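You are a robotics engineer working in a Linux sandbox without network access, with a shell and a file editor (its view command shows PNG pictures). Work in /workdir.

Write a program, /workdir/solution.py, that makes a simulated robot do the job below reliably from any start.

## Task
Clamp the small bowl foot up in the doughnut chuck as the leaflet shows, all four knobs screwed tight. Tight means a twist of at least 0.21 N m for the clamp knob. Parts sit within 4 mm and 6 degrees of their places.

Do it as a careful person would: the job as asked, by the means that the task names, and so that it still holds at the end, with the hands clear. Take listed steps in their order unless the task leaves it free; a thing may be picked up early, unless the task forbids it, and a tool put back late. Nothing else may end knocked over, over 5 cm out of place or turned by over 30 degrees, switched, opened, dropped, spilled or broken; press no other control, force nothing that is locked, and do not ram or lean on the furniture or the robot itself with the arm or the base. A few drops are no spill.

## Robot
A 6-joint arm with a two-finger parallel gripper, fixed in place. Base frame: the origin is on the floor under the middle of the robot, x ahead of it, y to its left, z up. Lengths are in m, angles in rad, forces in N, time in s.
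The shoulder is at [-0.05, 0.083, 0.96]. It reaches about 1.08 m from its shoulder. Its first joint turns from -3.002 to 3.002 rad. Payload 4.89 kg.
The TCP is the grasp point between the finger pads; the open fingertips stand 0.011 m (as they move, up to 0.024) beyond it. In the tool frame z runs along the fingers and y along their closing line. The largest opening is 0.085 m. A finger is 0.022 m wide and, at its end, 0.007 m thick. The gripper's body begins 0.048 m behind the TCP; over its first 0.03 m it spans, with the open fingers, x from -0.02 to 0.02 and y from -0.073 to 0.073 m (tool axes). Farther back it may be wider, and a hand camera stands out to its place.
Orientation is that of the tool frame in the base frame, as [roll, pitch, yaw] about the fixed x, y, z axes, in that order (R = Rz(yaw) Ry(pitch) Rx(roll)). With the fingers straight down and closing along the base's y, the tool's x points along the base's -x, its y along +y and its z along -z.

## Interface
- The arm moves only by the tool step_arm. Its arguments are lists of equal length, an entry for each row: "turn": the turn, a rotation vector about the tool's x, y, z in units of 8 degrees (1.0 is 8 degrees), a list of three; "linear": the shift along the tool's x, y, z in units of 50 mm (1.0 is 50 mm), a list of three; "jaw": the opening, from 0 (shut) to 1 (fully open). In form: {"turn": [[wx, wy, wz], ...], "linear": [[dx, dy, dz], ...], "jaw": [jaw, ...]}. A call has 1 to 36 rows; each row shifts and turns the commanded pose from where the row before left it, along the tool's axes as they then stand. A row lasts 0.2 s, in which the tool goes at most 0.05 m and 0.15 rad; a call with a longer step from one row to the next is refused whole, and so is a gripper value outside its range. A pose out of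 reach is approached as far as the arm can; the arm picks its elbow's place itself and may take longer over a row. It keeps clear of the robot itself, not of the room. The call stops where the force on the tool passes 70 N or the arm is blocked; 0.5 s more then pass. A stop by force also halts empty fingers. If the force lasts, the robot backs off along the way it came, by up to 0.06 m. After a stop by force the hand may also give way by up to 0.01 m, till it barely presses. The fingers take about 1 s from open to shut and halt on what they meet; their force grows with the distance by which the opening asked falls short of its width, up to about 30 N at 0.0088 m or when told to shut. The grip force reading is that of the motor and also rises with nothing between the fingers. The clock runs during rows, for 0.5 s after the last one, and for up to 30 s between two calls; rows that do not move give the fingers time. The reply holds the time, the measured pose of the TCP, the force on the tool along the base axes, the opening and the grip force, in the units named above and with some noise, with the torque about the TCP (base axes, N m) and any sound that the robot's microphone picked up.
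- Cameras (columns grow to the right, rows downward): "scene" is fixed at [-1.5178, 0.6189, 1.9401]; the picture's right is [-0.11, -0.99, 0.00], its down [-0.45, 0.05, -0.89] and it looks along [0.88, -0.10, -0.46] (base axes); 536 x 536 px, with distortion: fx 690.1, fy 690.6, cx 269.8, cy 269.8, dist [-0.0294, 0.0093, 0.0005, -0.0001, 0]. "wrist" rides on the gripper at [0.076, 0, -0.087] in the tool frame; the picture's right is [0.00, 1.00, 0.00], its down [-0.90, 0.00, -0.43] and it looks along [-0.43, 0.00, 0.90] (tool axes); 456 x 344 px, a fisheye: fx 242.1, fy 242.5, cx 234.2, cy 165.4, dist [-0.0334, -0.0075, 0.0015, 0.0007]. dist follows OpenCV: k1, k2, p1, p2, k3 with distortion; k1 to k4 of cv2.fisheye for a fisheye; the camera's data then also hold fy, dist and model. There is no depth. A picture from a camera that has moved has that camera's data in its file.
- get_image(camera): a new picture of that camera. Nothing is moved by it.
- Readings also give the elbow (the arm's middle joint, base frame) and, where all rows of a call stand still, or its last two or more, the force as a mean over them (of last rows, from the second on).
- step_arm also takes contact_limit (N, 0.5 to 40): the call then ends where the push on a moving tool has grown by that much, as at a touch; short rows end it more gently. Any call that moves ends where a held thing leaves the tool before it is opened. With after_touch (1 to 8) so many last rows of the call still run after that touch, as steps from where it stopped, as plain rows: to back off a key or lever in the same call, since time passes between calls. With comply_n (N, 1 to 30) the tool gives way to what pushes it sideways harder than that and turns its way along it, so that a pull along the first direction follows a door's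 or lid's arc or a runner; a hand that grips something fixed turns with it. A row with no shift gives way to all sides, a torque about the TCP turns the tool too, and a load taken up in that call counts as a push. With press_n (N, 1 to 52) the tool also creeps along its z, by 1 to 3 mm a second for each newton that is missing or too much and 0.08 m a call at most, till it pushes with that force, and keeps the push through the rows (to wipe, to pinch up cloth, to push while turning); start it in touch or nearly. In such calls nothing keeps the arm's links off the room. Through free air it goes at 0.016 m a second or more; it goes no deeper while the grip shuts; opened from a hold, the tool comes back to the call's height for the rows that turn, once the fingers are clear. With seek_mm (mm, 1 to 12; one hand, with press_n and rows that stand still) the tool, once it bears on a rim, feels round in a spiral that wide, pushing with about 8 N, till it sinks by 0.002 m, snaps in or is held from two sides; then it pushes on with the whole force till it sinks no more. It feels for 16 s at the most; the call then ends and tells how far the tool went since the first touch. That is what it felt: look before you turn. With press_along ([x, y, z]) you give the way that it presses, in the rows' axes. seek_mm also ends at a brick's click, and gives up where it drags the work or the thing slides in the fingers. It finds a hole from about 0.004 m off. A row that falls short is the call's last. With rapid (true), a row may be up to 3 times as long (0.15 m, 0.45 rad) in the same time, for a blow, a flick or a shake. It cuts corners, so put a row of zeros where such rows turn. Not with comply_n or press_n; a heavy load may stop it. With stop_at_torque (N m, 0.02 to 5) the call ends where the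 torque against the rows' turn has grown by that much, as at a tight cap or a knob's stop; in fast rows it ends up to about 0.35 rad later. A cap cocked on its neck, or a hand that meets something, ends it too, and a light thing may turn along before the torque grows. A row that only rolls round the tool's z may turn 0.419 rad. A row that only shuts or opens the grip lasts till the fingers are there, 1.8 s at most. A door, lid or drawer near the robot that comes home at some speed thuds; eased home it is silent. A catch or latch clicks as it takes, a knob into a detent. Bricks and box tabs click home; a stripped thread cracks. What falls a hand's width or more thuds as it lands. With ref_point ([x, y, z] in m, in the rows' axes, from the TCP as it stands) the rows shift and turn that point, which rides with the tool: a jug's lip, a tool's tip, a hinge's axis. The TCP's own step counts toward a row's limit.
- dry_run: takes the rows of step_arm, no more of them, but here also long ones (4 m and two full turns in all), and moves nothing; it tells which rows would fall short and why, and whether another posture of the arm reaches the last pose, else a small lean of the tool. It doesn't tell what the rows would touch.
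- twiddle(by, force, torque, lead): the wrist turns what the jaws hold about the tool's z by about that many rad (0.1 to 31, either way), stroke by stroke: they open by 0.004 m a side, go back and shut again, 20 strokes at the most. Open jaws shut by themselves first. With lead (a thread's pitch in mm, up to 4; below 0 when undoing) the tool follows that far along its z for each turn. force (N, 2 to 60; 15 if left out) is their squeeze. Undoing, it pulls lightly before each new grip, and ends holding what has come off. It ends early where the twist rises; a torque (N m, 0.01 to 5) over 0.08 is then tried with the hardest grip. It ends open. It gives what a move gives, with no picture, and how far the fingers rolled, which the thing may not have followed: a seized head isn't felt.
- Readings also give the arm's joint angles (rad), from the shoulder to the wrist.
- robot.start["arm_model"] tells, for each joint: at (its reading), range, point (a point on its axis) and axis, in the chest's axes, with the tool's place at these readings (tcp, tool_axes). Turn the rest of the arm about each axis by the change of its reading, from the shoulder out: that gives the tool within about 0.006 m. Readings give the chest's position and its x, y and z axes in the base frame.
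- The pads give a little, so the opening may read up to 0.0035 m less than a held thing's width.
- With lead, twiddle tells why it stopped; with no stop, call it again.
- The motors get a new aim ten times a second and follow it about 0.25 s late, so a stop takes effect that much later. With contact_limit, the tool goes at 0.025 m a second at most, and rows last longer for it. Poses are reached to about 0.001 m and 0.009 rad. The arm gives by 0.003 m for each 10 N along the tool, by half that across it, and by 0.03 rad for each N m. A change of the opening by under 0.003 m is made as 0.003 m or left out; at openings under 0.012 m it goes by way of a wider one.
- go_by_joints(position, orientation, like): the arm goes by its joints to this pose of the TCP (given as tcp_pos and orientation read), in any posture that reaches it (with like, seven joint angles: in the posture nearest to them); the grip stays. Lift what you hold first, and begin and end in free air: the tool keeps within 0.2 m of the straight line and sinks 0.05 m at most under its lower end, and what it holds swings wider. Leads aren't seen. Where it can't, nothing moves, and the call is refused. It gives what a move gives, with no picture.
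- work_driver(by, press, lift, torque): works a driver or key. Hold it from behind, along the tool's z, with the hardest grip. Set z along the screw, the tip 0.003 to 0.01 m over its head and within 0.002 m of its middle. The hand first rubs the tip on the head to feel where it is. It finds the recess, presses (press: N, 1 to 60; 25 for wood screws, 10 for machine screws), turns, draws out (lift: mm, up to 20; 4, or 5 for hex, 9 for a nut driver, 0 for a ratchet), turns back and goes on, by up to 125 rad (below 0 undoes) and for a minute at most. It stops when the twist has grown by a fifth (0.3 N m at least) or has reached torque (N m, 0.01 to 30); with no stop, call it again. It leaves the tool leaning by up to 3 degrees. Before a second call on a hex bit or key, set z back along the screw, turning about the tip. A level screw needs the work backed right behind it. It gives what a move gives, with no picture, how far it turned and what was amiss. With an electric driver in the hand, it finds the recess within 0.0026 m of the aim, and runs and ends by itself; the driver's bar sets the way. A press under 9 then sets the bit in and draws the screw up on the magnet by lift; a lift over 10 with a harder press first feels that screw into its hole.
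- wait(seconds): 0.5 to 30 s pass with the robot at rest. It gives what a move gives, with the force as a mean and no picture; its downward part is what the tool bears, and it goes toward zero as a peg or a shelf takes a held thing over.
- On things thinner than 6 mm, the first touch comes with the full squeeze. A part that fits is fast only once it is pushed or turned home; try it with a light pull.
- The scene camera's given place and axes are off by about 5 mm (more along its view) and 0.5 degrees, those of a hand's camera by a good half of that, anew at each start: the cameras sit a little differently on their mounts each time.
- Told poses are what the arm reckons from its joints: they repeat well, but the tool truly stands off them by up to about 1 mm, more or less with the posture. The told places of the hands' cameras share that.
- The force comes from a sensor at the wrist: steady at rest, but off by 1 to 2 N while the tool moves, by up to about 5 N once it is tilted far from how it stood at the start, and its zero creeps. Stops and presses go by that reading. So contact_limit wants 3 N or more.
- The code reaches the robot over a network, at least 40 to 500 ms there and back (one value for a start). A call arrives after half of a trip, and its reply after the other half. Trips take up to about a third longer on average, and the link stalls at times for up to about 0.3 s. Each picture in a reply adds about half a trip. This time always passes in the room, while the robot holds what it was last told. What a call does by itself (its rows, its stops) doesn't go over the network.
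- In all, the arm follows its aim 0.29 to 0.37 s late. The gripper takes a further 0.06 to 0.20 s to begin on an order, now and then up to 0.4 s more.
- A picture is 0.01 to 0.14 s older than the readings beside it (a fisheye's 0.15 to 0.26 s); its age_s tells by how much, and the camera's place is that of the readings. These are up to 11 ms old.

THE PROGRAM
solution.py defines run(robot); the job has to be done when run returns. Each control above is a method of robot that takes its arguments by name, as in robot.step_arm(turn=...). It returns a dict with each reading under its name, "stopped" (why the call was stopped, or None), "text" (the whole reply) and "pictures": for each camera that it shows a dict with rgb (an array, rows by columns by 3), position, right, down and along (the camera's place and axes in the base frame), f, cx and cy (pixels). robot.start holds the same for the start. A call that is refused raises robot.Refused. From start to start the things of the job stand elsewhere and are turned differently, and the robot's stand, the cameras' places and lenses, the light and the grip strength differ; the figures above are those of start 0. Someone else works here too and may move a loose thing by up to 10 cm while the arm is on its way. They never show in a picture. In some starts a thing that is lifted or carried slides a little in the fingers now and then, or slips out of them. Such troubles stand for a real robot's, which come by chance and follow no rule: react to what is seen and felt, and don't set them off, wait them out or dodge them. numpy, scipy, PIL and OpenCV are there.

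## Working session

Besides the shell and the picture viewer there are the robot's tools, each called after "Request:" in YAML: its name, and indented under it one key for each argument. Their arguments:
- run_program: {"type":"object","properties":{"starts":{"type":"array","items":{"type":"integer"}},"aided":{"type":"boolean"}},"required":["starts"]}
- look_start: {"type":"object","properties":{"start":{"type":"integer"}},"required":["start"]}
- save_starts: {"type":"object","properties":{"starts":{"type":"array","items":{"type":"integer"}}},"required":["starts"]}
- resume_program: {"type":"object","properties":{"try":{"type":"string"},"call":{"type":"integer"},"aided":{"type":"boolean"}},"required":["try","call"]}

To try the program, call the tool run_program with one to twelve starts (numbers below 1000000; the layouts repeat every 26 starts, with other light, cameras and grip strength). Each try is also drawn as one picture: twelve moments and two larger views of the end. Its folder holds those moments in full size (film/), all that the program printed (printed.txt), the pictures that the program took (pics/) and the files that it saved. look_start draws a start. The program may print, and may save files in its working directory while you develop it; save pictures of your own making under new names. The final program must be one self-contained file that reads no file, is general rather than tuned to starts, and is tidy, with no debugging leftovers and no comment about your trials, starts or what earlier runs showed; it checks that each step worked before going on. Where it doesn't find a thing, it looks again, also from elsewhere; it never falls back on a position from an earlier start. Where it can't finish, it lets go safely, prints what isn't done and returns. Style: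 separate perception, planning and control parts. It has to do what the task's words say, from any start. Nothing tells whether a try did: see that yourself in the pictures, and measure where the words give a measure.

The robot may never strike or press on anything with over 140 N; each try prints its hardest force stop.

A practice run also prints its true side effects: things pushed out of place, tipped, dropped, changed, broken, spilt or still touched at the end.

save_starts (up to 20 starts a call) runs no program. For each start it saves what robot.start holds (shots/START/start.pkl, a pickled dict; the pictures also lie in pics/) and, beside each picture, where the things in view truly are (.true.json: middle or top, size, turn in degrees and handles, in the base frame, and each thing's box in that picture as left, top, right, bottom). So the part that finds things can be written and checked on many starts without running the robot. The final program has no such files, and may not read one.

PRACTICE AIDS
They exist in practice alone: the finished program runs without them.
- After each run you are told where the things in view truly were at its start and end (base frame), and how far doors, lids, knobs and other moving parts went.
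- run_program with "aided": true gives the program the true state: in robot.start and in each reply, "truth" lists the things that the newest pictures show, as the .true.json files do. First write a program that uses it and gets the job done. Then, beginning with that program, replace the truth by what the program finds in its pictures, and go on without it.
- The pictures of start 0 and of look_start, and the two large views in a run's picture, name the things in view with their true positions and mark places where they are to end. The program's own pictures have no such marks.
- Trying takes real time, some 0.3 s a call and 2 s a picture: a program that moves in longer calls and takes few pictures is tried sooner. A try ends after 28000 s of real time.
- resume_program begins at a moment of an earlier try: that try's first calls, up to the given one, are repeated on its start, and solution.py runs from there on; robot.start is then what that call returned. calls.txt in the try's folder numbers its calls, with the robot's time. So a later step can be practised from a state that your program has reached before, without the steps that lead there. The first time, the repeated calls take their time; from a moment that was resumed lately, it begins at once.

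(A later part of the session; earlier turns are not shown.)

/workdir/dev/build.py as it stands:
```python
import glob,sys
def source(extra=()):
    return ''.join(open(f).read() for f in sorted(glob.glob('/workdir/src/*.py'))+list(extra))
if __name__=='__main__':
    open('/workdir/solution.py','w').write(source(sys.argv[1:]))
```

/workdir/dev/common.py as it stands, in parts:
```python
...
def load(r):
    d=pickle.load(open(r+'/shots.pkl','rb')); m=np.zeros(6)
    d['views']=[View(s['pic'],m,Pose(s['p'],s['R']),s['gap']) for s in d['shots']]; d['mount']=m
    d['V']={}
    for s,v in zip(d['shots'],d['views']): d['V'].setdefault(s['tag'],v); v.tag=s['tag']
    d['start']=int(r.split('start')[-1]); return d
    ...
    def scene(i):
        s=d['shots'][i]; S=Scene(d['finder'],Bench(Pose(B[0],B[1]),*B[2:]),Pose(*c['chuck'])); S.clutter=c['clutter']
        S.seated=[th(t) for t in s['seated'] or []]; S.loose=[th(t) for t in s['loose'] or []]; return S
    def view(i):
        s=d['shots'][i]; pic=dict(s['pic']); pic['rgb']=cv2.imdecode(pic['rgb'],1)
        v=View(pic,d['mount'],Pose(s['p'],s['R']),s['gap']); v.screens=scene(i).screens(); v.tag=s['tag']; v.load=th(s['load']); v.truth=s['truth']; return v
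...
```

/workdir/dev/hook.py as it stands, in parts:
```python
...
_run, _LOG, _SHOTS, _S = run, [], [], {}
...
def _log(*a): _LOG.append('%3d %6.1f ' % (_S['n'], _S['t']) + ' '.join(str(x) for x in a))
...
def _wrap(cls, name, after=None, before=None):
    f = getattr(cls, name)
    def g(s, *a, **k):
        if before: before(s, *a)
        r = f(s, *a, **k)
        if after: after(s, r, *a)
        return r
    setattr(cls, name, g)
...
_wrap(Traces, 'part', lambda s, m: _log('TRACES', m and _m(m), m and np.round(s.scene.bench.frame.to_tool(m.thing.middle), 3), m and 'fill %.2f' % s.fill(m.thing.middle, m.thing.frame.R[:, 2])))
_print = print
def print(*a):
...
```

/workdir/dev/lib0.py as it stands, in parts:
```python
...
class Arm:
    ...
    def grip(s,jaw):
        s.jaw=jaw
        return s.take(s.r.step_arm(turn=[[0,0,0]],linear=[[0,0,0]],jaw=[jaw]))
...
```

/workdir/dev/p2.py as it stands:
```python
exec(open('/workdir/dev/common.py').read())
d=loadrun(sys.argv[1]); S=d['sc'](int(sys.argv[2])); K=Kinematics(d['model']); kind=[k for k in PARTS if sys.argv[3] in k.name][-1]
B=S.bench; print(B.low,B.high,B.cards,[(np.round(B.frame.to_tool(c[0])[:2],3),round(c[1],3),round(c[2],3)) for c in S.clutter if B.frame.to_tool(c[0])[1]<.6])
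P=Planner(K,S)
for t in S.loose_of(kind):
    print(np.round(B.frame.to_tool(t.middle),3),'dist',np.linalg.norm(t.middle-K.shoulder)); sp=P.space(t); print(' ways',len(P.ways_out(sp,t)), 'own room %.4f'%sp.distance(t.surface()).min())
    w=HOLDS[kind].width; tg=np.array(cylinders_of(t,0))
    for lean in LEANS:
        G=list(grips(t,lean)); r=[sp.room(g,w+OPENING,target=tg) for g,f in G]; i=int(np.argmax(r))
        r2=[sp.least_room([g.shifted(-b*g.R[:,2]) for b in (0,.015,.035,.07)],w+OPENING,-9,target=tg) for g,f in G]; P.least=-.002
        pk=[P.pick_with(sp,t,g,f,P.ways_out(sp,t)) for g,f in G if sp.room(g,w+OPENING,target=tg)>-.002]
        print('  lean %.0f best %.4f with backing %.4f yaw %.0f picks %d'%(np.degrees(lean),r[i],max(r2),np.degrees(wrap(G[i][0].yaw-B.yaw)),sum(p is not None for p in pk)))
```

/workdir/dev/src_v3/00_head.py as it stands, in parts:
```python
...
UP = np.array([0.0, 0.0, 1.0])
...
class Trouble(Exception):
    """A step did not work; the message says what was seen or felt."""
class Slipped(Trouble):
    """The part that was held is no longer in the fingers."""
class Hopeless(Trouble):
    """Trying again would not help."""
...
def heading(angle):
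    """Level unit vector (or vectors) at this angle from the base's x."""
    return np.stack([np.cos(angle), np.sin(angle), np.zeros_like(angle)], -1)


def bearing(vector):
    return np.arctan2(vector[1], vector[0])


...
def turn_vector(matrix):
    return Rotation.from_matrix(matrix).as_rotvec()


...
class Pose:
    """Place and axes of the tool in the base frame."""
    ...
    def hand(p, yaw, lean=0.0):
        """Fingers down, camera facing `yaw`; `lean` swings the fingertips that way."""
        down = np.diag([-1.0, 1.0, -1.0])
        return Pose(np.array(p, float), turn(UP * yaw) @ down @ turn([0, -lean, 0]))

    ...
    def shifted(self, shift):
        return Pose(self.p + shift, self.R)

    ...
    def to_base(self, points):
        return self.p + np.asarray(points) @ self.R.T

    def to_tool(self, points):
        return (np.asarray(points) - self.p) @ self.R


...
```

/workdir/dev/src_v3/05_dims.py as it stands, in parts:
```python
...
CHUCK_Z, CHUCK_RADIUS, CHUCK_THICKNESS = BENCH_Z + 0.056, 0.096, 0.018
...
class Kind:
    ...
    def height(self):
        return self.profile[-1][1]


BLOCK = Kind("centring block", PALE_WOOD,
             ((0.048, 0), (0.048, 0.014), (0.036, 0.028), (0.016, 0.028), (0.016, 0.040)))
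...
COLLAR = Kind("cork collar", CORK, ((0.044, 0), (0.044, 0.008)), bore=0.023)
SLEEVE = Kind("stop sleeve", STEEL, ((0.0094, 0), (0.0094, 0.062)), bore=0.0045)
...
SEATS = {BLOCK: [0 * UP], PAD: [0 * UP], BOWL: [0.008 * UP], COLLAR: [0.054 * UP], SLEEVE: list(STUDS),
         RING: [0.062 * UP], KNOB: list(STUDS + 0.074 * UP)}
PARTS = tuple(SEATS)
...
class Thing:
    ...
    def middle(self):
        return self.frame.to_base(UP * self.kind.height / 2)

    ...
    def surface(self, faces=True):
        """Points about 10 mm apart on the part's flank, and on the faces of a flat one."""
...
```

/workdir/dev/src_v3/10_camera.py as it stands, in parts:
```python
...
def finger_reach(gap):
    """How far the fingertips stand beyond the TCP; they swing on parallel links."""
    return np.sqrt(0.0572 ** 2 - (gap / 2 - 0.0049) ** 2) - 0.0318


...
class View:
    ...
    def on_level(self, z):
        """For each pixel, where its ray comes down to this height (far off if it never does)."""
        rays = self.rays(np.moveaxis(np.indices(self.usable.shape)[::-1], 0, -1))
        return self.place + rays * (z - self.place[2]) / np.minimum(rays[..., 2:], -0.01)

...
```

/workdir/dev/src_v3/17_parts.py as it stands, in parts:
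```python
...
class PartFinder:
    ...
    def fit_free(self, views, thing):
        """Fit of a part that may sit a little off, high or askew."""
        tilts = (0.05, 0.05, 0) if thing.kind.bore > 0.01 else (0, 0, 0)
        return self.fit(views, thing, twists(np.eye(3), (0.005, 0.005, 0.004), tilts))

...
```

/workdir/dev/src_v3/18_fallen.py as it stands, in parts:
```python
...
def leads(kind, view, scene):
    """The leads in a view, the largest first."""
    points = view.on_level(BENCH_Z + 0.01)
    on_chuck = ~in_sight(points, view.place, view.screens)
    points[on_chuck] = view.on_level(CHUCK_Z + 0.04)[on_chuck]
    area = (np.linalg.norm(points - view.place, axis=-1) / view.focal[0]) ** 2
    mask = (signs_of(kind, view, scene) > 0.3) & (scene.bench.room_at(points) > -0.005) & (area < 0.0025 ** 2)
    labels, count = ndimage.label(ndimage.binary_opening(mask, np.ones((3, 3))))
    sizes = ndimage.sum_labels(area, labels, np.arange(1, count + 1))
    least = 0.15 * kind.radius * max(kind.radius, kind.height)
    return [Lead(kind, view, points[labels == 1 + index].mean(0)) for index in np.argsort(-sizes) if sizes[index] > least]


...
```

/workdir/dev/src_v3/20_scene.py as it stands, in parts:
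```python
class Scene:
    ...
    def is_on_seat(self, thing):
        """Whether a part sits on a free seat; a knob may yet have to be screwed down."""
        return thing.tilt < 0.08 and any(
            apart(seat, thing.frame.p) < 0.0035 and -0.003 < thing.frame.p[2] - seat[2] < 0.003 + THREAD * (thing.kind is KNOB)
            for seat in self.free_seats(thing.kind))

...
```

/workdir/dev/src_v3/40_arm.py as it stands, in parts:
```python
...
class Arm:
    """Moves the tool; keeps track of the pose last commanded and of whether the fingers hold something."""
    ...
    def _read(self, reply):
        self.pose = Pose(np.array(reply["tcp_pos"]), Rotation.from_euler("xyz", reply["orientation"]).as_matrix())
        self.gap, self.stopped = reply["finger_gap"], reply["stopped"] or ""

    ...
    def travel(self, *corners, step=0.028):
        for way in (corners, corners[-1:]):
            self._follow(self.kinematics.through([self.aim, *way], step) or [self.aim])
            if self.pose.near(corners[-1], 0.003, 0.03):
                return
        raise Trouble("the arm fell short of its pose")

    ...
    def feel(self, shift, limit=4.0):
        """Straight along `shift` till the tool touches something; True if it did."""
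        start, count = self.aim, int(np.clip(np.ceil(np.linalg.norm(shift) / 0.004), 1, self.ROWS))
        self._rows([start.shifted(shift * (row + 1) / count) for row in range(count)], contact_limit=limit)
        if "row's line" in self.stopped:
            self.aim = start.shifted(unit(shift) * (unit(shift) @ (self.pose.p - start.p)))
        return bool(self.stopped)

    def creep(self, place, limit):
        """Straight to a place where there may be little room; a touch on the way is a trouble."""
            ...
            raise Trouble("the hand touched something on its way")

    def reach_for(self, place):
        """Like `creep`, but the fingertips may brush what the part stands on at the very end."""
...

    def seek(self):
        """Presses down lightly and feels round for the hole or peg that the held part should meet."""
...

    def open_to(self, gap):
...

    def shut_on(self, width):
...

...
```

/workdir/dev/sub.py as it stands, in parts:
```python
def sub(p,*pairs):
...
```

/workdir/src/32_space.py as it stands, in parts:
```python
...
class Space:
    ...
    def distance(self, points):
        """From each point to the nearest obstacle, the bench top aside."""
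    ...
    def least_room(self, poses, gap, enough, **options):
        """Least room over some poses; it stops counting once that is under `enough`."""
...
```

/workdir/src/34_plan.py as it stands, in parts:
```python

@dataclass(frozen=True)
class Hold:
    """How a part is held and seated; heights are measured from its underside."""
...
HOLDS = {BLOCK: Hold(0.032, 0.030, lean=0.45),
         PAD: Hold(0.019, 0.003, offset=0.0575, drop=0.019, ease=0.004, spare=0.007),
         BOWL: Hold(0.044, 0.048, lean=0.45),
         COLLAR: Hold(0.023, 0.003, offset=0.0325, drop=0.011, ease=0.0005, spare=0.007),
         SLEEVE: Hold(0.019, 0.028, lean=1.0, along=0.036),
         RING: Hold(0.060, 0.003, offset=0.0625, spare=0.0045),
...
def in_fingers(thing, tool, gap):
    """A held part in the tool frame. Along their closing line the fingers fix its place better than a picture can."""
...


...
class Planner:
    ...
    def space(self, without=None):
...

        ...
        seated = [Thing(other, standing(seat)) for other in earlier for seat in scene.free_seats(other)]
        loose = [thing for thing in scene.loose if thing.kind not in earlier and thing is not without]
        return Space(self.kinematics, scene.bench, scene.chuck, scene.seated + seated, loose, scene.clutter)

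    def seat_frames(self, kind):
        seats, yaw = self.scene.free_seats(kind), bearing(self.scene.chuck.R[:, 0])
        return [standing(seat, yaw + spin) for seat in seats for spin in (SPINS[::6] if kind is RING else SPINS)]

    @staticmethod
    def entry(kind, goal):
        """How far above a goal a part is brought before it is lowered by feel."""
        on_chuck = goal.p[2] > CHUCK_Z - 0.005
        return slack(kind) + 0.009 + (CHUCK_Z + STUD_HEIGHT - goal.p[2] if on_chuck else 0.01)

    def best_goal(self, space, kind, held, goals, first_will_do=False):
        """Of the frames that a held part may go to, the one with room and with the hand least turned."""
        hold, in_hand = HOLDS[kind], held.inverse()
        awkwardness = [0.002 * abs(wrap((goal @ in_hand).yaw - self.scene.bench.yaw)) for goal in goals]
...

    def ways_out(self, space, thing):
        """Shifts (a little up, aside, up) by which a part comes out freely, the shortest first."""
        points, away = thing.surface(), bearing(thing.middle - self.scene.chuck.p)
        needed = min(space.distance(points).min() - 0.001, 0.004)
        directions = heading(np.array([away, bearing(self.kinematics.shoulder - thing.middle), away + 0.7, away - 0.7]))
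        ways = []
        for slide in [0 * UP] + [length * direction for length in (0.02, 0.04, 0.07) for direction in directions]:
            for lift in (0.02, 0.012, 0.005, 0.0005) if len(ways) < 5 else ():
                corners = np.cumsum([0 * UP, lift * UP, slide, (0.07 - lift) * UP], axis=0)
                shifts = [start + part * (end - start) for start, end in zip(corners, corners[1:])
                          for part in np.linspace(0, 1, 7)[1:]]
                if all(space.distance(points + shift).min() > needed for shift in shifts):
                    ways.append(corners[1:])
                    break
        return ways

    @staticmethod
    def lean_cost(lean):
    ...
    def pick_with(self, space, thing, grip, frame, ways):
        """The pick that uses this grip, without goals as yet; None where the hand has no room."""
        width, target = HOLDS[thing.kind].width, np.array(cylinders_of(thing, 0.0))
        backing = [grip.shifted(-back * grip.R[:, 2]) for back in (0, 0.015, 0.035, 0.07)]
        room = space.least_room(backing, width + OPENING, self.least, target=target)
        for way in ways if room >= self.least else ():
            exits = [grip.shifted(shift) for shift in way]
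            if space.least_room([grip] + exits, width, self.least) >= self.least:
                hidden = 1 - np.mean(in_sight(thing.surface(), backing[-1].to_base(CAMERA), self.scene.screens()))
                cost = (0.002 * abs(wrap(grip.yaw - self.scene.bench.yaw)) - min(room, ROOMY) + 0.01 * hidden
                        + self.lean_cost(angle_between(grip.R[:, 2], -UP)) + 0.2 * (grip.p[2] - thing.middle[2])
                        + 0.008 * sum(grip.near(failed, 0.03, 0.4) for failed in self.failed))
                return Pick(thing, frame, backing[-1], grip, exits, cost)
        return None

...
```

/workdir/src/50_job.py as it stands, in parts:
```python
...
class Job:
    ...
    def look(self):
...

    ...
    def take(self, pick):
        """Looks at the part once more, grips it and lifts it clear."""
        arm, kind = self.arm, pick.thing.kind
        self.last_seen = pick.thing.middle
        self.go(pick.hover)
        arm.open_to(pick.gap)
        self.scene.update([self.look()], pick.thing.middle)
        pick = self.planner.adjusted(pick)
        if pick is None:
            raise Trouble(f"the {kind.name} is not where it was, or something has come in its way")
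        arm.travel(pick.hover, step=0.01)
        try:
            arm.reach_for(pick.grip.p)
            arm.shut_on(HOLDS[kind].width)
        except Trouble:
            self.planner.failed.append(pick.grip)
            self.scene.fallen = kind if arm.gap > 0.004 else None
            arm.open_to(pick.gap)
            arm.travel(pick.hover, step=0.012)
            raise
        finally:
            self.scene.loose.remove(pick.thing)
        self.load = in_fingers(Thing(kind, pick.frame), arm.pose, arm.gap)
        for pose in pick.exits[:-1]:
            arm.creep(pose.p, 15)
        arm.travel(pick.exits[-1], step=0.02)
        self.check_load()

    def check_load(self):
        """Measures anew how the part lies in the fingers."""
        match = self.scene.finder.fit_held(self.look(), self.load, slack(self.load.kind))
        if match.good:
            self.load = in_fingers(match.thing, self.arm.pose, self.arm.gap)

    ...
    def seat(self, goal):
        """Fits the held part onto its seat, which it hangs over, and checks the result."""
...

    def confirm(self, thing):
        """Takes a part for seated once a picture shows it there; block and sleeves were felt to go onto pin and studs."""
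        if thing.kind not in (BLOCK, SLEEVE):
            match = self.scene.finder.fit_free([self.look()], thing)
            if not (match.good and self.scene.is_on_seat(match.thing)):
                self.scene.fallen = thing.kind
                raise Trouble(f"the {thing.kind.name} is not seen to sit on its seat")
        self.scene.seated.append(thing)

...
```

```bash
cd /workdir; export OMP_NUM_THREADS=1 OPENBLAS_NUM_THREADS=1; python3 - <<'E'
exec(open('dev/sub.py').read())
sub('src/18_fallen.py', '''    points[on_chuck] = view.on_level(CHUCK_Z + 0.04)[on_chuck]
''', '''    stack_top = max(middle[2] for middle, _ in view.screens)
    points[on_chuck] = view.on_level(max(CHUCK_Z + 0.04, stack_top + 0.005))[on_chuck]
''')
sub('src/34_plan.py', ('''    def ways_out(''', '''    @staticmethod
    def lean_cost'''), '''    def ways_out(self, space, thing):
        """Shifts (a little up, aside, up) by which a part comes out freely, the shortest first."""
        points, away = thing.surface(), bearing(thing.middle - self.scene.chuck.p)
        needed = min(space.distance(points).min() - 0.001, 0.004)
        directions = heading(np.array([away, bearing(self.kinematics.shoulder - thing.middle), away + 0.7, away - 0.7]))

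        def is_free(way):
            return all(space.distance(points + shift).min() > needed for shift in steps_along(way, 6))

        ways = []
        for slide in [0 * UP] + [length * direction for length in (0.02, 0.04, 0.07) for direction in directions]:
            lifts = (0.02, 0.012, 0.005, 0.0005) if slide.any() else (0.02,)
            free = list(filter(is_free, (np.cumsum([lift * UP, slide, (0.07 - lift) * UP], axis=0) for lift in lifts)))
            ways += free[:1] + free[1:][-1:]
        return ways

''',
'''            exits = [grip.shifted(shift) for shift in way]
            if space.least_room([grip] + exits, width, self.least) >= self.least:
''','''            if space.least_room(map(grip.shifted, steps_along(way, 2)), width, self.least) >= self.least:
''',
'return Pick(thing, frame, backing[-1], grip, exits, cost)', 'return Pick(thing, frame, backing[-1], grip, [grip.shifted(shift) for shift in way], cost)',
'''@dataclass
class Pick:''', '''def steps_along(way, count):
    """So many shifts on each leg of a way that starts at zero."""
    return [start + part * (end - start) for start, end in zip([0 * UP, *way], way) if np.any(end != start)
            for part in np.arange(1, count + 1) / count]


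@dataclass
class Pick:''')
sub('src/50_job.py', ('''        try:
            arm.reach_for(pick.grip.p)''', '''        arm.travel(pick.exits[-1], step=0.02)'''),
'''        self.scene.loose.remove(pick.thing)
        try:
            arm.reach_for(pick.grip.p)
            arm.shut_on(HOLDS[kind].width)
            self.load = in_fingers(Thing(kind, pick.frame), arm.pose, arm.gap)
            for pose in pick.exits[:-1]:
                arm.creep(pose.p, 15)
        except Trouble:
            self.back_out(pick)
            raise
''',
'''    def check_load(self):''', '''    def back_out(self, pick):
        """After a pick that failed: leaves the part where it was, and goes back the way the hand came."""
        arm = self.arm
        if not self.load or arm.held_width:
            self.planner.failed.append(pick.grip)
        if arm.held_width:
            arm.feel(pick.grip.p - arm.aim.p, 15)
        self.scene.fallen = pick.thing.kind if self.load or arm.gap > 0.004 else None
        self.load = None
        arm.open_to(pick.gap)
        arm.travel(pick.hover, step=0.012)

    def check_load(self):''',
('''        """Takes a part for seated once''', '''        self.scene.seated.append(thing)'''),
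'''        """Checks that a part that was let go sits on its seat; block and sleeves were felt to go onto pin and studs."""
        if thing.kind is COLLAR:
            sits = self.press_collar(thing.frame.p)
        elif thing.kind in (BLOCK, SLEEVE):
            sits = True
        else:
            match = self.scene.finder.fit_free([self.look()], thing)
            sits = match.good and self.scene.is_on_seat(match.thing)
        if not sits:
            self.scene.fallen = thing.kind
            raise Trouble(f"the {thing.kind.name} does not sit on its seat")
''',
'''    def confirm(self, thing):''', '''    def press_collar(self, seat):
        """Presses on the collar on both sides of the bowl's foot; True if its top lies at the right height."""
        arm, gap = self.arm, 0.056
        flush = Pose.hand(seat + UP * (COLLAR.height + finger_reach(gap)), arm.pose.yaw)
        arm.open_to(gap)
        arm.travel(flush.shifted(0.03 * UP))
        arm.feel(-0.036 * UP)
        if arm.pose.p[2] > flush.p[2] + 0.003:
            arm.seek()
        miss = arm.pose.p[2] - flush.p[2]
        arm.creep(arm.aim.p + 0.035 * UP, 15)
        return abs(miss) < 0.004

    def confirm(self, thing):''')
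sub('dev/hook.py', "_print = print", "_wrap(Job, 'press_collar', lambda s, r, seat: _log('PRESS', r, '%.1f' % (1000 * (s.arm.pose.p[2] - 0.035 - seat[2] - 0.008 - finger_reach(0.056)))))\n_print = print")
E
python3 dev/p2.py 027_start123 72 knob; time python3 dev/p1.py
```

```text
[-0.2   -0.395] [0.27 0.98] [(np.float64(0.14000000000000004), np.float64(-0.16), np.float64(0.265)), (np.float64(0.1499999999999997), np.float64(0.64), np.float64(0.9349999999999999))] [(array([-0.172, -0.183]), 0.021, 0.084), (array([-0.166, -0.372]), 0.01, 0.031)]
[-0.064  0.062  0.009] dist 0.7078748630079397
 ways 16 own room 0.0191
  lean 0 best -0.0093 with backing -0.0093 yaw -45 picks 0
  lean 12 best -0.0100 with backing -0.0100 yaw -45 picks 0
  lean 24 best -0.0079 with backing -0.0079 yaw -45 picks 0
  lean 35 best -0.0019 with backing -0.0026 yaw -45 picks 0
  lean 45 best 0.0006 with backing 0.0006 yaw -45 picks 2
  lean 54 best 0.0035 with backing 0.0029 yaw 135 picks 3
  lean 64 best 0.0045 with backing 0.0039 yaw 120 picks 2
0 19s early knob>0 early knob>12/s20 bowl0/s20 sleeve12 sleeve24/s20
1 20s early knob>0 sleeve12 sleeve24
2 19s bowl0/s20 ring0/s40
3 14s sleeve24 sleeve24 ring0/s20
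4 21s early knob>12 sleeve24/s20
5 19s early knob>0 sleeve35
6 28s early knob>12 sleeve12
7 13s early knob>0 block0/s20 sleeve12 sleeve12 sleeve12 ring0/s40
8 21s block12/s20 sleeve12 sleeve12 ring0/s40
9 22s block12/s20 sleeve12 ring0/s20
10 32s early knob>0 pad>35! bowl12 sleeve12 sleeve24 sleeve12
11 23s early knob>24/s20 sleeve12 ring0/s20
12 22s block12 bowl0/s20 sleeve12
13 24s block12 sleeve12 ring0/s20
14 17s sleeve12 sleeve24
15 27s block>35 sleeve12 sleeve12 sleeve24 ring0/s20
16 18s early knob>12/s20 early knob>0 block24 sleeve12 sleeve12
17 21s block>35 pad>12 sleeve12 sleeve24 sleeve24
18 24s sleeve12 sleeve12/s20! ring0/s40
19 25s early knob>12 sleeve12 sleeve12 ring0/s40
20 17s early knob>12 sleeve12 sleeve24
21 22s early knob>0 bowl12 sleeve12 sleeve12
22 20s early knob>12
23 20s early knob>0 sleeve12
24 20s early knob>0 sleeve12 sleeve12 sleeve24 ring0/s40
25 21s block>35 sleeve12 sleeve12 ring0/s40
real	9m7.326s
user	9m6.398s
sys	0m0.292s
```

```bash
cd /workdir; grep -h "left the tool" -B1 runs/02[2-7]_*/log.txt | grep -v "^--" | cut -c1-130 | awk 'NR%2==1{a=$3" "$4" "$5; t=$2} NR%2==0{print a, "| dt",$2-t, $0}' | cut -c1-150
cat > dev/drop.py <<'E'

_INJ = dict(at=None, arm=False, done={})
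_PLAN = dict(p=1.0, kinds=PARTS, lo=0.0, hi=1.0, times=1, until=None)
def _inject_rows(s, poses, **o):
    if _INJ['at'] is not None and s.held_width and not o:
        last = s.aim
        for k, p in enumerate(poses):
            _INJ['at'] -= np.linalg.norm(p.p - last.p); last = p
            if _INJ['at'] < 0:
                poses = poses[:k + 4]; turns, shifts, last = [], [], s.aim
                for pose in poses:
                    turns.append((turn_vector(last.R.T @ pose.R) / np.radians(8)).tolist()); shifts.append((last.to_tool(pose.p) / 0.05).tolist()); last = pose
                jaws = [0.0] * k + [min((s.held_width + 0.015) / 0.085, 1)] * (len(poses) - k)
                s._read(s.robot.step_arm(turn=turns, linear=shifts, jaw=jaws)); s.aim = s.pose
                s.jaw = jaws[-1]; s.held_width = 0; _INJ['at'] = None; _rows0(s, [s.aim] * 4)
                j = _S['job']; _log('INJECTED', j.load.kind.name, np.round(j.scene.bench.frame.to_tool(s.pose.to_base(j.load.middle)), 3)); raise Slipped('injected slip of ' + j.load.kind.name)
    return _rows0(s, poses, **o)
_rows0 = Arm._rows; Arm._rows = _inject_rows
def _arm_drop(s, goals):
    k = s.load.kind
    if 'rng' not in _INJ: _INJ['rng'] = np.random.default_rng(int(s.start['pictures']['scene']['rgb'].sum()))
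    if k in _PLAN['kinds'] and goals[0].p[2] > 0.79 and _INJ['done'].get(k, 0) < _PLAN['times'] * len(SEATS[k]) and _INJ['rng'].random() < _PLAN['p']:
        _INJ['done'][k] = _INJ['done'].get(k, 0) + 1; _INJ['arm'] = True
def _routed(s, way, *a):
    if _INJ['arm']:
        _INJ['arm'] = False
        _INJ['at'] = _INJ['rng'].uniform(_PLAN['lo'], _PLAN['hi']) * np.linalg.norm(np.diff([p.p for p in way], axis=0), axis=1).sum()
_wrap(Job, 'bring', before=_arm_drop); _wrap(Space, 'route', _routed)
def _until(s, kind):
    if kind is _PLAN['until']: raise Hopeless('END OF TEST')
_wrap(Job, 'seat_all', before=_until)
E
echo "_PLAN.update(kinds=(BLOCK,PAD,BOWL,COLLAR), lo=0.3, hi=0.97, until=SLEEVE)" > dev/plan.py; python3 dev/build.py dev/hook.py dev/drop.py dev/plan.py
```

```text
step 18 {'contact_limit': | dt 2.3  50  125.2    step 3  [0.4595 0.8561 0.7726] gap 0.0000 F [ 0.8 -0.5  1. ] in row 3: the held thing left the tool; 
step 3 [0.4774 | dt 2.2 199  497.2    step 6 {'contact_limit': 15} [0.4775 0.6761 0.7816] gap 0.0423 F [ 0.8 -0.1 -0.1] in row 6: the held thing left 
HELD cork collar | dt 5.2  90  239.2    step 29  [0.3968 0.634  0.9624] gap 0.0000 F [-0.2 -0.4  0. ] in row 15: the held thing left the tool; the com
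step 6 {'contact_limit': | dt 1.5 118  303.7    step 5  [0.65   0.1682 0.8739] gap 0.0000 F [-0.1 -0.2  0. ] in row 5: the held thing left the tool; t
HELD centring block | dt 5.1  28   67.8    step 21  [ 0.5108 -0.5791  0.9897] gap 0.0000 F [0.1 0.6 0.3] in row 18: the held thing left the tool; the 
step 6 {'contact_limit': | dt 1.7  22   59.8    step 5  [0.939  0.3091 0.867 ] gap 0.0000 F [-0.4 -0.3  0.6] in row 5: the held thing left the tool; t
step 11 {'contact_limit': | dt 1.7 205  520.9    step 5  [0.4835 0.6508 0.833 ] gap 0.0224 F [ 0.3 -0.5  0.9] in row 5: the held thing left the tool; 
step 3 [ | dt 2  33   83.5    step 6 {'contact_limit': 15} [ 0.5677 -0.6755  0.8137] gap 0.0000 F [-0.7  0.4 -0.1] in row 6: the held thing left t
step 3 [0.4029 | dt 1.7  52  139.7    step 6 {'contact_limit': 15} [0.4027 0.8387 0.7828] gap 0.0000 F [-0.5  0.2 -0.2] in row 5: the held thing left 
step 6 {'contact_limit': | dt 1.6 146  408.8    step 5  [0.8375 0.2451 0.8625] gap 0.0000 F [ 0.  -0.4 -0.3] in row 5: the held thing left the tool; t
HELD centring block | dt 2.3  36   82.2    step 18  [0.7479 0.2893 0.937 ] gap 0.0000 F [-0.1  0.1 -0.2] in row 5: the held thing left the tool; the c
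HELD stop sleeve | dt 2.9 191  448.8    step 17  [0.7818 0.3154 0.9838] gap 0.0000 F [-0.1 -0.7  1.5] in row 10: the held thing left the tool; the com
HELD cork collar | dt 5.1 109  294.2    step 23  [0.5893 0.4819 0.9626] gap 0.0000 F [ 0.4 -0.4 -0.1] in row 15: the held thing left the tool; the com
HELD cork collar | dt 2.9 130  362.6    step 30  [0.5423 0.4155 0.9615] gap 0.0000 F [ 1.6 -1.6 -1.3] in row 5: the held thing left the tool; the comm
step 3 [0.5542 | dt 1.9 147  424.2    step 6 {'contact_limit': 15} [0.5541 0.4738 0.7985] gap 0.0000 F [ 0.5 -0.7 -0.2] in row 6: the held thing left 
HELD stop sleeve | dt 3.9  91  255.0    step 17  [0.5999 0.2005 0.9747] gap 0.0000 F [-1.4  0.1 -0.3] in row 9: the held thing left the tool; the comm
HELD centring block | dt 2.7  72  226.5    step 17  [0.8783 0.2303 0.9926] gap 0.0000 F [ 0.7 -0.1 -0.7] in row 6: the held thing left the tool; the c
step 6 {'contact_limit': | dt 1.6  90  286.8    step 5  [0.8745 0.231  0.8649] gap 0.0000 F [0.4 0.5 0.2] in row 5: the held thing left the tool; the 
HELD rim pad | dt 1.8  83  228.8    step 27  [ 0.6842 -0.2958  0.8443] gap 0.0000 F [-0.3 -0.1 -0.5] in row 1: the held thing left the tool; the comma
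HELD rim pad | dt 4.4  39  101.6    step 26  [0.4846 0.6326 0.962 ] gap 0.0000 F [-0.4  0.1  0.2] in row 14: the held thing left the tool; the command
step 3 [0.8217 | dt 1.9  33   91.3    step 6 {'contact_limit': 15} [0.8215 0.1809 0.8118] gap 0.0000 F [-0.4  0.   0.2] in row 6: the held thing left 
step 3 [0.2961 | dt 1.5  58  153.4    step 6 {'contact_limit': 15} [0.2964 0.8438 0.7848] gap 0.0000 F [ 0.  -0.7 -0.2] in row 5: the held thing left 
HELD bowl moved | dt 2.2  68  163.9    step 15  [ 0.2223 -0.692   0.9883] gap 0.0010 F [-0.2 -0.5 -0.8] in row 4: the held thing left the tool; the co
HELD rim pad | dt 5  80  215.2    step 25  [0.5718 0.4637 0.963 ] gap 0.0000 F [0.1 0.2 0.3] in row 20: the held thing left the tool; the commanded po
```

Request:
run_program:
  starts: [131,133,136,140,144,151]
  aided: true

```text
start 131: the program ran to its end; ended at 783 s after 277 calls; force stops 0; side effects: none; picture: runs/028_start131/film.png
truly, at the start (base frame, m): centring block middle [0.818, 0.347, 0.76], turned -128.0 degrees; rim pad middle [0.422, 0.898, 0.744], turned -160.0 degrees; small tenoned bowl middle [0.7, 0.285, 0.77], turned -45.0 degrees; cork collar middle [0.314, 0.729, 0.744], turned -176.0 degrees; clamp ring middle [0.522, 0.631, 0.746], turned -45.0 degrees; stop sleeve middle [0.889, 0.303, 0.771], turned -138.0 degrees; stop sleeve middle [0.709, 0.157, 0.771], turned 24.0 degrees; stop sleeve middle [0.851, 0.234, 0.771], turned -8.0 degrees; stop sleeve middle [0.886, 0.19, 0.771], turned -111.0 degrees; clamp knob middle [0.472, 0.427, 0.749], turned 152.0 degrees; clamp knob middle [0.573, 0.333, 0.749], turned -151.0 degrees; clamp knob middle [0.338, 0.542, 0.749], turned 37.0 degrees; clamp knob middle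 [0.248, 0.846, 0.749], turned 13.0 degrees; doughnut chuck leaflet middle [0.764, 0.625, 0.887], turned -45.0 degrees
truly, at the end (base frame, m): rim pad middle [0.658, 0.447, 0.8], turned 153.0 degrees; small tenoned bowl middle [0.656, 0.446, 0.834], turned -96.0 degrees; cork collar middle [0.655, 0.447, 0.854], turned -134.0 degrees; clamp ring middle [0.522, 0.631, 0.746], turned -45.0 degrees; stop sleeve middle [0.932, 0.276, 0.771], turned -121.0 degrees; stop sleeve middle [0.709, 0.157, 0.771], turned 24.0 degrees; stop sleeve middle [0.851, 0.231, 0.771], turned -5.0 degrees; stop sleeve middle [0.886, 0.19, 0.771], turned -111.0 degrees; clamp knob middle [0.472, 0.427, 0.749], turned 152.0 degrees; clamp knob middle [0.783, 0.192, 0.749], turned -151.0 degrees; clamp knob middle [0.338, 0.542, 0.749], turned 37.0 degrees; clamp knob middle [0.248, 0.846, 0.749], turned 13.0 degrees; doughnut chuck leaflet middle [0.764, 0.625, 0.887], turned -45.0 degrees
[39] Trying again: injected slip of centring block.
[99] Trying again: injected slip of rim pad.
[118] Trying again: the part left the fingers.
[157] Trying again: injected slip of bowl.
[194] Trying again: injected slip of cork collar.
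[214] Trying again: the part left the fingers.
[232] Trying again: the fingers shut to 0 mm instead of 23 mm.
[276] Stopped: END OF TEST. Not done: stop sleeve, clamp ring, clamp knob.
calls 277 pics 71 cpu 83

start 133: the program ran to its end; ended at 769 s after 244 calls; force stops 0; side effects: chuck bowl on the floor; picture: runs/028_start133/film.png
truly, at the start (base frame, m): centring block middle [0.727, 0.332, 0.76], turned -48.0 degrees; rim pad middle [0.343, 0.801, 0.744], turned -88.0 degrees; small tenoned bowl middle [0.659, 0.195, 0.77], turned -44.0 degrees; cork collar middle [0.131, 0.639, 0.744], turned 146.0 degrees; clamp ring middle [0.424, 0.554, 0.746], turned -56.0 degrees; stop sleeve middle [0.847, 0.236, 0.771], turned -14.0 degrees; stop sleeve middle [0.741, 0.092, 0.771], turned -82.0 degrees; stop sleeve middle [0.601, 0.294, 0.771], turned -96.0 degrees; stop sleeve middle [0.647, 0.466, 0.771], turned -58.0 degrees; clamp knob middle [0.507, 0.261, 0.749], turned 65.0 degrees; clamp knob middle [0.28, 0.616, 0.749], turned 132.0 degrees; clamp knob middle [0.165, 0.778, 0.749], turned 175.0 degrees; clamp knob middle [0.24, 0.665, 0.749], turned -48.0 degrees; doughnut chuck leaflet middle [0.658, 0.59, 0.887], turned -45.0 degrees
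truly, at the end (base frame, m): centring block middle [0.55, 0.412, 0.816], turned -55.0 degrees; rim pad middle [0.551, 0.411, 0.8], turned -98.0 degrees; small tenoned bowl middle [0.048, 0.724, 0.03], turned 71.0 degrees; cork collar middle [0.131, 0.639, 0.744], turned 146.0 degrees; clamp ring middle [0.424, 0.554, 0.746], turned -56.0 degrees; stop sleeve middle [0.847, 0.236, 0.771], turned -14.0 degrees; stop sleeve middle [0.741, 0.092, 0.771], turned -82.0 degrees; stop sleeve middle [0.604, 0.259, 0.749], turned -178.0 degrees; stop sleeve middle [0.647, 0.466, 0.771], turned -58.0 degrees; clamp knob middle [0.477, 0.247, 0.749], turned 92.0 degrees; clamp knob middle [0.28, 0.616, 0.749], turned 132.0 degrees; clamp knob middle [0.165, 0.778, 0.749], turned 175.0 degrees; clamp knob middle [0.24, 0.665, 0.749], turned -48.0 degrees; doughnut chuck leaflet middle [0.658, 0.59, 0.887], turned -45.0 degrees
[35] Trying again: the part left the fingers.
[57] Trying again: injected slip of centring block.
[119] Trying again: injected slip of rim pad.
[138] Trying again: the part left the fingers.
[156] Trying again: the part left the fingers.
[194] Trying again: injected slip of bowl.
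[243] Stopped: a bowl is nowhere to be seen. Not done: bowl, cork collar, stop sleeve, clamp ring, clamp knob.
calls 244 pics 83 cpu 89

start 136: the program ran to its end; ended at 493 s after 191 calls; force stops 0; side effects: none; picture: runs/028_start136/film.png
truly, at the start (base frame, m): centring block middle [0.802, 0.089, 0.76], turned 135.0 degrees; rim pad middle [0.316, 0.746, 0.744], turned 159.0 degrees; small tenoned bowl middle [0.707, 0.205, 0.77], turned -100.0 degrees; cork collar middle [0.225, 0.596, 0.744], turned 46.0 degrees; clamp ring middle [0.486, 0.525, 0.746], turned -45.0 degrees; stop sleeve middle [0.852, 0.167, 0.771], turned -72.0 degrees; stop sleeve middle [0.519, 0.242, 0.771], turned -109.0 degrees; stop sleeve middle [0.838, 0.246, 0.771], turned -92.0 degrees; stop sleeve middle [0.929, 0.161, 0.771], turned 154.0 degrees; clamp knob middle [0.373, 0.374, 0.749], turned 113.0 degrees; clamp knob middle [0.473, 0.276, 0.749], turned 51.0 degrees; clamp knob middle [0.5, 0.338, 0.749], turned -127.0 degrees; clamp knob middle [0.346, 0.434, 0.749], turned 46.0 degrees
truly, at the end (base frame, m): rim pad middle [0.62, 0.342, 0.8], turned 163.0 degrees; small tenoned bowl middle [0.62, 0.342, 0.834], turned -105.0 degrees; cork collar middle [0.62, 0.342, 0.854], turned 52.0 degrees; clamp ring middle [0.486, 0.525, 0.746], turned -45.0 degrees; stop sleeve middle [0.852, 0.167, 0.771], turned -72.0 degrees; stop sleeve middle [0.519, 0.242, 0.771], turned -109.0 degrees; stop sleeve middle [0.838, 0.246, 0.771], turned -92.0 degrees; stop sleeve middle [0.929, 0.161, 0.771], turned 154.0 degrees; clamp knob middle [0.373, 0.374, 0.749], turned 113.0 degrees; clamp knob middle [0.473, 0.276, 0.749], turned 51.0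 degrees; clamp knob middle [0.451, 0.363, 0.749], turned -82.0 degrees; clamp knob middle [0.346, 0.434, 0.749], turned 46.0 degrees; doughnut chuck leaflet middle [0.729, 0.519, 0.887], turned -45.0 degrees
[43] Trying again: injected slip of centring block.
[82] Trying again: injected slip of rim pad.
[122] Trying again: injected slip of bowl.
[160] Trying again: injected slip of cork collar.
[190] Stopped: END OF TEST. Not done: stop sleeve, clamp ring, clamp knob.
calls 191 pics 50 cpu 52

start 140: the program ran to its end; ended at 639 s after 204 calls; force stops 0; side effects: none; picture: runs/028_start140/film.png
truly, at the start (base frame, m): centring block middle [0.566, -0.676, 0.76], turned -132.0 degrees; rim pad middle [1.069, -0.253, 0.744], turned 145.0 degrees; small tenoned bowl middle [0.415, -0.617, 0.77], turned -113.0 degrees; cork collar middle [0.975, -0.107, 0.744], turned -161.0 degrees; clamp ring middle [0.838, -0.335, 0.746], turned -37.0 degrees; stop sleeve middle [0.519, -0.557, 0.771], turned 38.0 degrees; stop sleeve middle [0.64, -0.622, 0.771], turned -93.0 degrees; stop sleeve middle [0.523, -0.763, 0.771], turned -68.0 degrees; stop sleeve middle [0.448, -0.743, 0.771], turned -36.0 degrees; clamp knob middle [0.496, -0.469, 0.749], turned 122.0 degrees; clamp knob middle [0.728, -0.226, 0.749], turned -13.0 degrees; clamp knob middle [0.674, -0.372, 0.749], turned -132.0 degrees; clamp knob middle [0.886, -0.174, 0.749], turned -162.0 degrees
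truly, at the end (base frame, m): centring block middle [0.625, -0.537, 0.818], turned -146.0 degrees; rim pad middle [1.069, -0.253, 0.744], turned 145.0 degrees; small tenoned bowl middle [0.415, -0.617, 0.77], turned -113.0 degrees; cork collar middle [0.975, -0.107, 0.744], turned -161.0 degrees; clamp ring middle [0.838, -0.335, 0.746], turned -37.0 degrees; stop sleeve middle [0.519, -0.557, 0.771], turned 38.0 degrees; stop sleeve middle [0.64, -0.622, 0.771], turned -93.0 degrees; stop sleeve middle [0.523, -0.763, 0.771], turned -68.0 degrees; stop sleeve middle [0.448, -0.743, 0.771], turned -36.0 degrees; clamp knob middle [0.496, -0.469, 0.749], turned 122.0 degrees; clamp knob middle [0.728, -0.226, 0.749], turned -13.0 degrees; clamp knob middle [0.679, -0.344, 0.749], turned -121.0 degrees; clamp knob middle [0.886, -0.174, 0.749], turned -162.0 degrees; doughnut chuck leaflet middle [0.837, -0.623, 0.887], turned -134.0 degrees
[37] Trying again: injected slip of centring block.
[55] Trying again: the fingers shut to 0 mm instead of 32 mm.
[73] Trying again: the fingers shut to 0 mm instead of 32 mm.
[91] Trying again: the fingers shut to 0 mm instead of 32 mm.
[109] Trying again: the fingers shut to 0 mm instead of 32 mm.
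[127] Trying again: the fingers shut to 0 mm instead of 32 mm.
[145] Trying again: the fingers shut to 0 mm instead of 32 mm.
[163] Trying again: the fingers shut to 0 mm instead of 32 mm.
[182] Trying again: the fingers shut to 0 mm instead of 32 mm.
[202] Stopped: the fingers shut to 0 mm instead of 32 mm. Not done: centring block, rim pad, bowl, cork collar, stop sleeve, clamp ring, clamp knob.
calls 204 pics 56 cpu 63

start 144: the program ran to its end; ended at 577 s after 217 calls; force stops 0; side effects: none; picture: runs/028_start144/film.png
truly, at the start (base frame, m): centring block middle [0.685, 0.333, 0.76], turned 70.0 degrees; rim pad middle [0.337, 0.803, 0.744], turned 34.0 degrees; small tenoned bowl middle [0.632, 0.184, 0.77], turned -45.0 degrees; cork collar middle [0.223, 0.675, 0.744], turned 96.0 degrees; clamp ring middle [0.379, 0.548, 0.746], turned -41.0 degrees; stop sleeve middle [0.871, 0.235, 0.771], turned 173.0 degrees; stop sleeve middle [0.787, 0.303, 0.771], turned -10.0 degrees; stop sleeve middle [0.528, 0.256, 0.771], turned 34.0 degrees; stop sleeve middle [0.773, 0.23, 0.771], turned -31.0 degrees; clamp knob middle [0.337, 0.375, 0.749], turned -111.0 degrees; clamp knob middle [0.45, 0.299, 0.749], turned -40.0 degrees; clamp knob middle [0.203, 0.515, 0.749], turned -107.0 degrees; clamp knob middle [0.164, 0.79, 0.749], turned 105.0 degrees
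truly, at the end (base frame, m): rim pad middle [0.549, 0.413, 0.8], turned -29.0 degrees; small tenoned bowl middle [0.551, 0.412, 0.834], turned -46.0 degrees; cork collar middle [0.552, 0.411, 0.854], turned 104.0 degrees; clamp ring middle [0.379, 0.548, 0.746], turned -41.0 degrees; stop sleeve middle [0.871, 0.235, 0.771], turned 173.0 degrees; stop sleeve middle [0.787, 0.303, 0.771], turned -10.0 degrees; stop sleeve middle [0.528, 0.256, 0.771], turned 34.0 degrees; stop sleeve middle [0.773, 0.23, 0.771], turned -31.0 degrees; clamp knob middle [0.337, 0.375, 0.749], turned -111.0 degrees; clamp knob middle [0.45, 0.299, 0.749], turned -40.0 degrees; clamp knob middle [0.203, 0.515, 0.749], turned -107.0 degrees; clamp knob middle [0.164, 0.79, 0.749], turned 105.0 degrees; doughnut chuck leaflet middle [0.668, 0.586, 0.887], turned -45.0 degrees
[47] Trying again: injected slip of centring block.
[93] Trying again: the fingers shut to 0 mm instead of 19 mm.
[107] Trying again: injected slip of rim pad.
[145] Trying again: injected slip of bowl.
[182] Trying again: injected slip of cork collar.
[216] Stopped: END OF TEST. Not done: stop sleeve, clamp ring, clamp knob.
calls 217 pics 59 cpu 57

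start 151: the program ran to its end; ended at 425 s after 140 calls; force stops 0; side effects: none; picture: runs/028_start151/film.png
truly, at the start (base frame, m): centring block middle [0.719, 0.256, 0.76], turned 54.0 degrees; rim pad middle [0.365, 0.782, 0.744], turned -99.0 degrees; small tenoned bowl middle [0.923, 0.234, 0.77], turned -143.0 degrees; cork collar middle [0.261, 0.644, 0.744], turned 63.0 degrees; clamp ring middle [0.575, 0.576, 0.746], turned -45.0 degrees; stop sleeve middle [0.879, 0.099, 0.771], turned 7.0 degrees; stop sleeve middle [0.83, 0.119, 0.771], turned 75.0 degrees; stop sleeve middle [0.814, 0.164, 0.771], turned -7.0 degrees; stop sleeve middle [0.801, 0.326, 0.771], turned -162.0 degrees; clamp knob middle [0.59, 0.328, 0.749], turned 52.0 degrees; clamp knob middle [0.382, 0.517, 0.749], turned -6.0 degrees; clamp knob middle [0.527, 0.338, 0.749], turned -49.0 degrees; clamp knob middle [0.489, 0.449, 0.749], turned -95.0 degrees
truly, at the end (base frame, m): centring block middle [0.692, 0.412, 0.816], turned 61.0 degrees; rim pad middle [0.692, 0.412, 0.8], turned 152.0 degrees; small tenoned bowl middle [0.817, 0.181, 0.77], turned -166.0 degrees; cork collar middle [0.261, 0.644, 0.744], turned 63.0 degrees; clamp ring middle [0.576, 0.576, 0.746], turned -45.0 degrees; stop sleeve middle [0.725, 0.252, 0.771], turned 97.0 degrees; stop sleeve middle [0.851, 0.05, 0.749], turned 14.0 degrees; stop sleeve middle [0.83, 0.106, 0.759], turned 17.0 degrees; stop sleeve middle [0.821, 0.362, 0.749], turned 5.0 degrees; clamp knob middle [0.543, 0.411, 0.749], turned 37.0 degrees; clamp knob middle [0.382, 0.517, 0.749], turned -6.0 degrees; clamp knob middle [0.527, 0.338, 0.749], turned -49.0 degrees; clamp knob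 middle [0.489, 0.449, 0.749], turned -95.0 degrees; doughnut chuck leaflet middle [0.799, 0.59, 0.887], turned -45.0 degrees
[37] Trying again: injected slip of centring block.
[75] Trying again: injected slip of rim pad.
[116] Trying again: injected slip of bowl.
[139] Stopped: the hand has no room to take the bowl. Not done: bowl, cork collar, stop sleeve, clamp ring, clamp knob.
calls 140 pics 36 cpu 78
```

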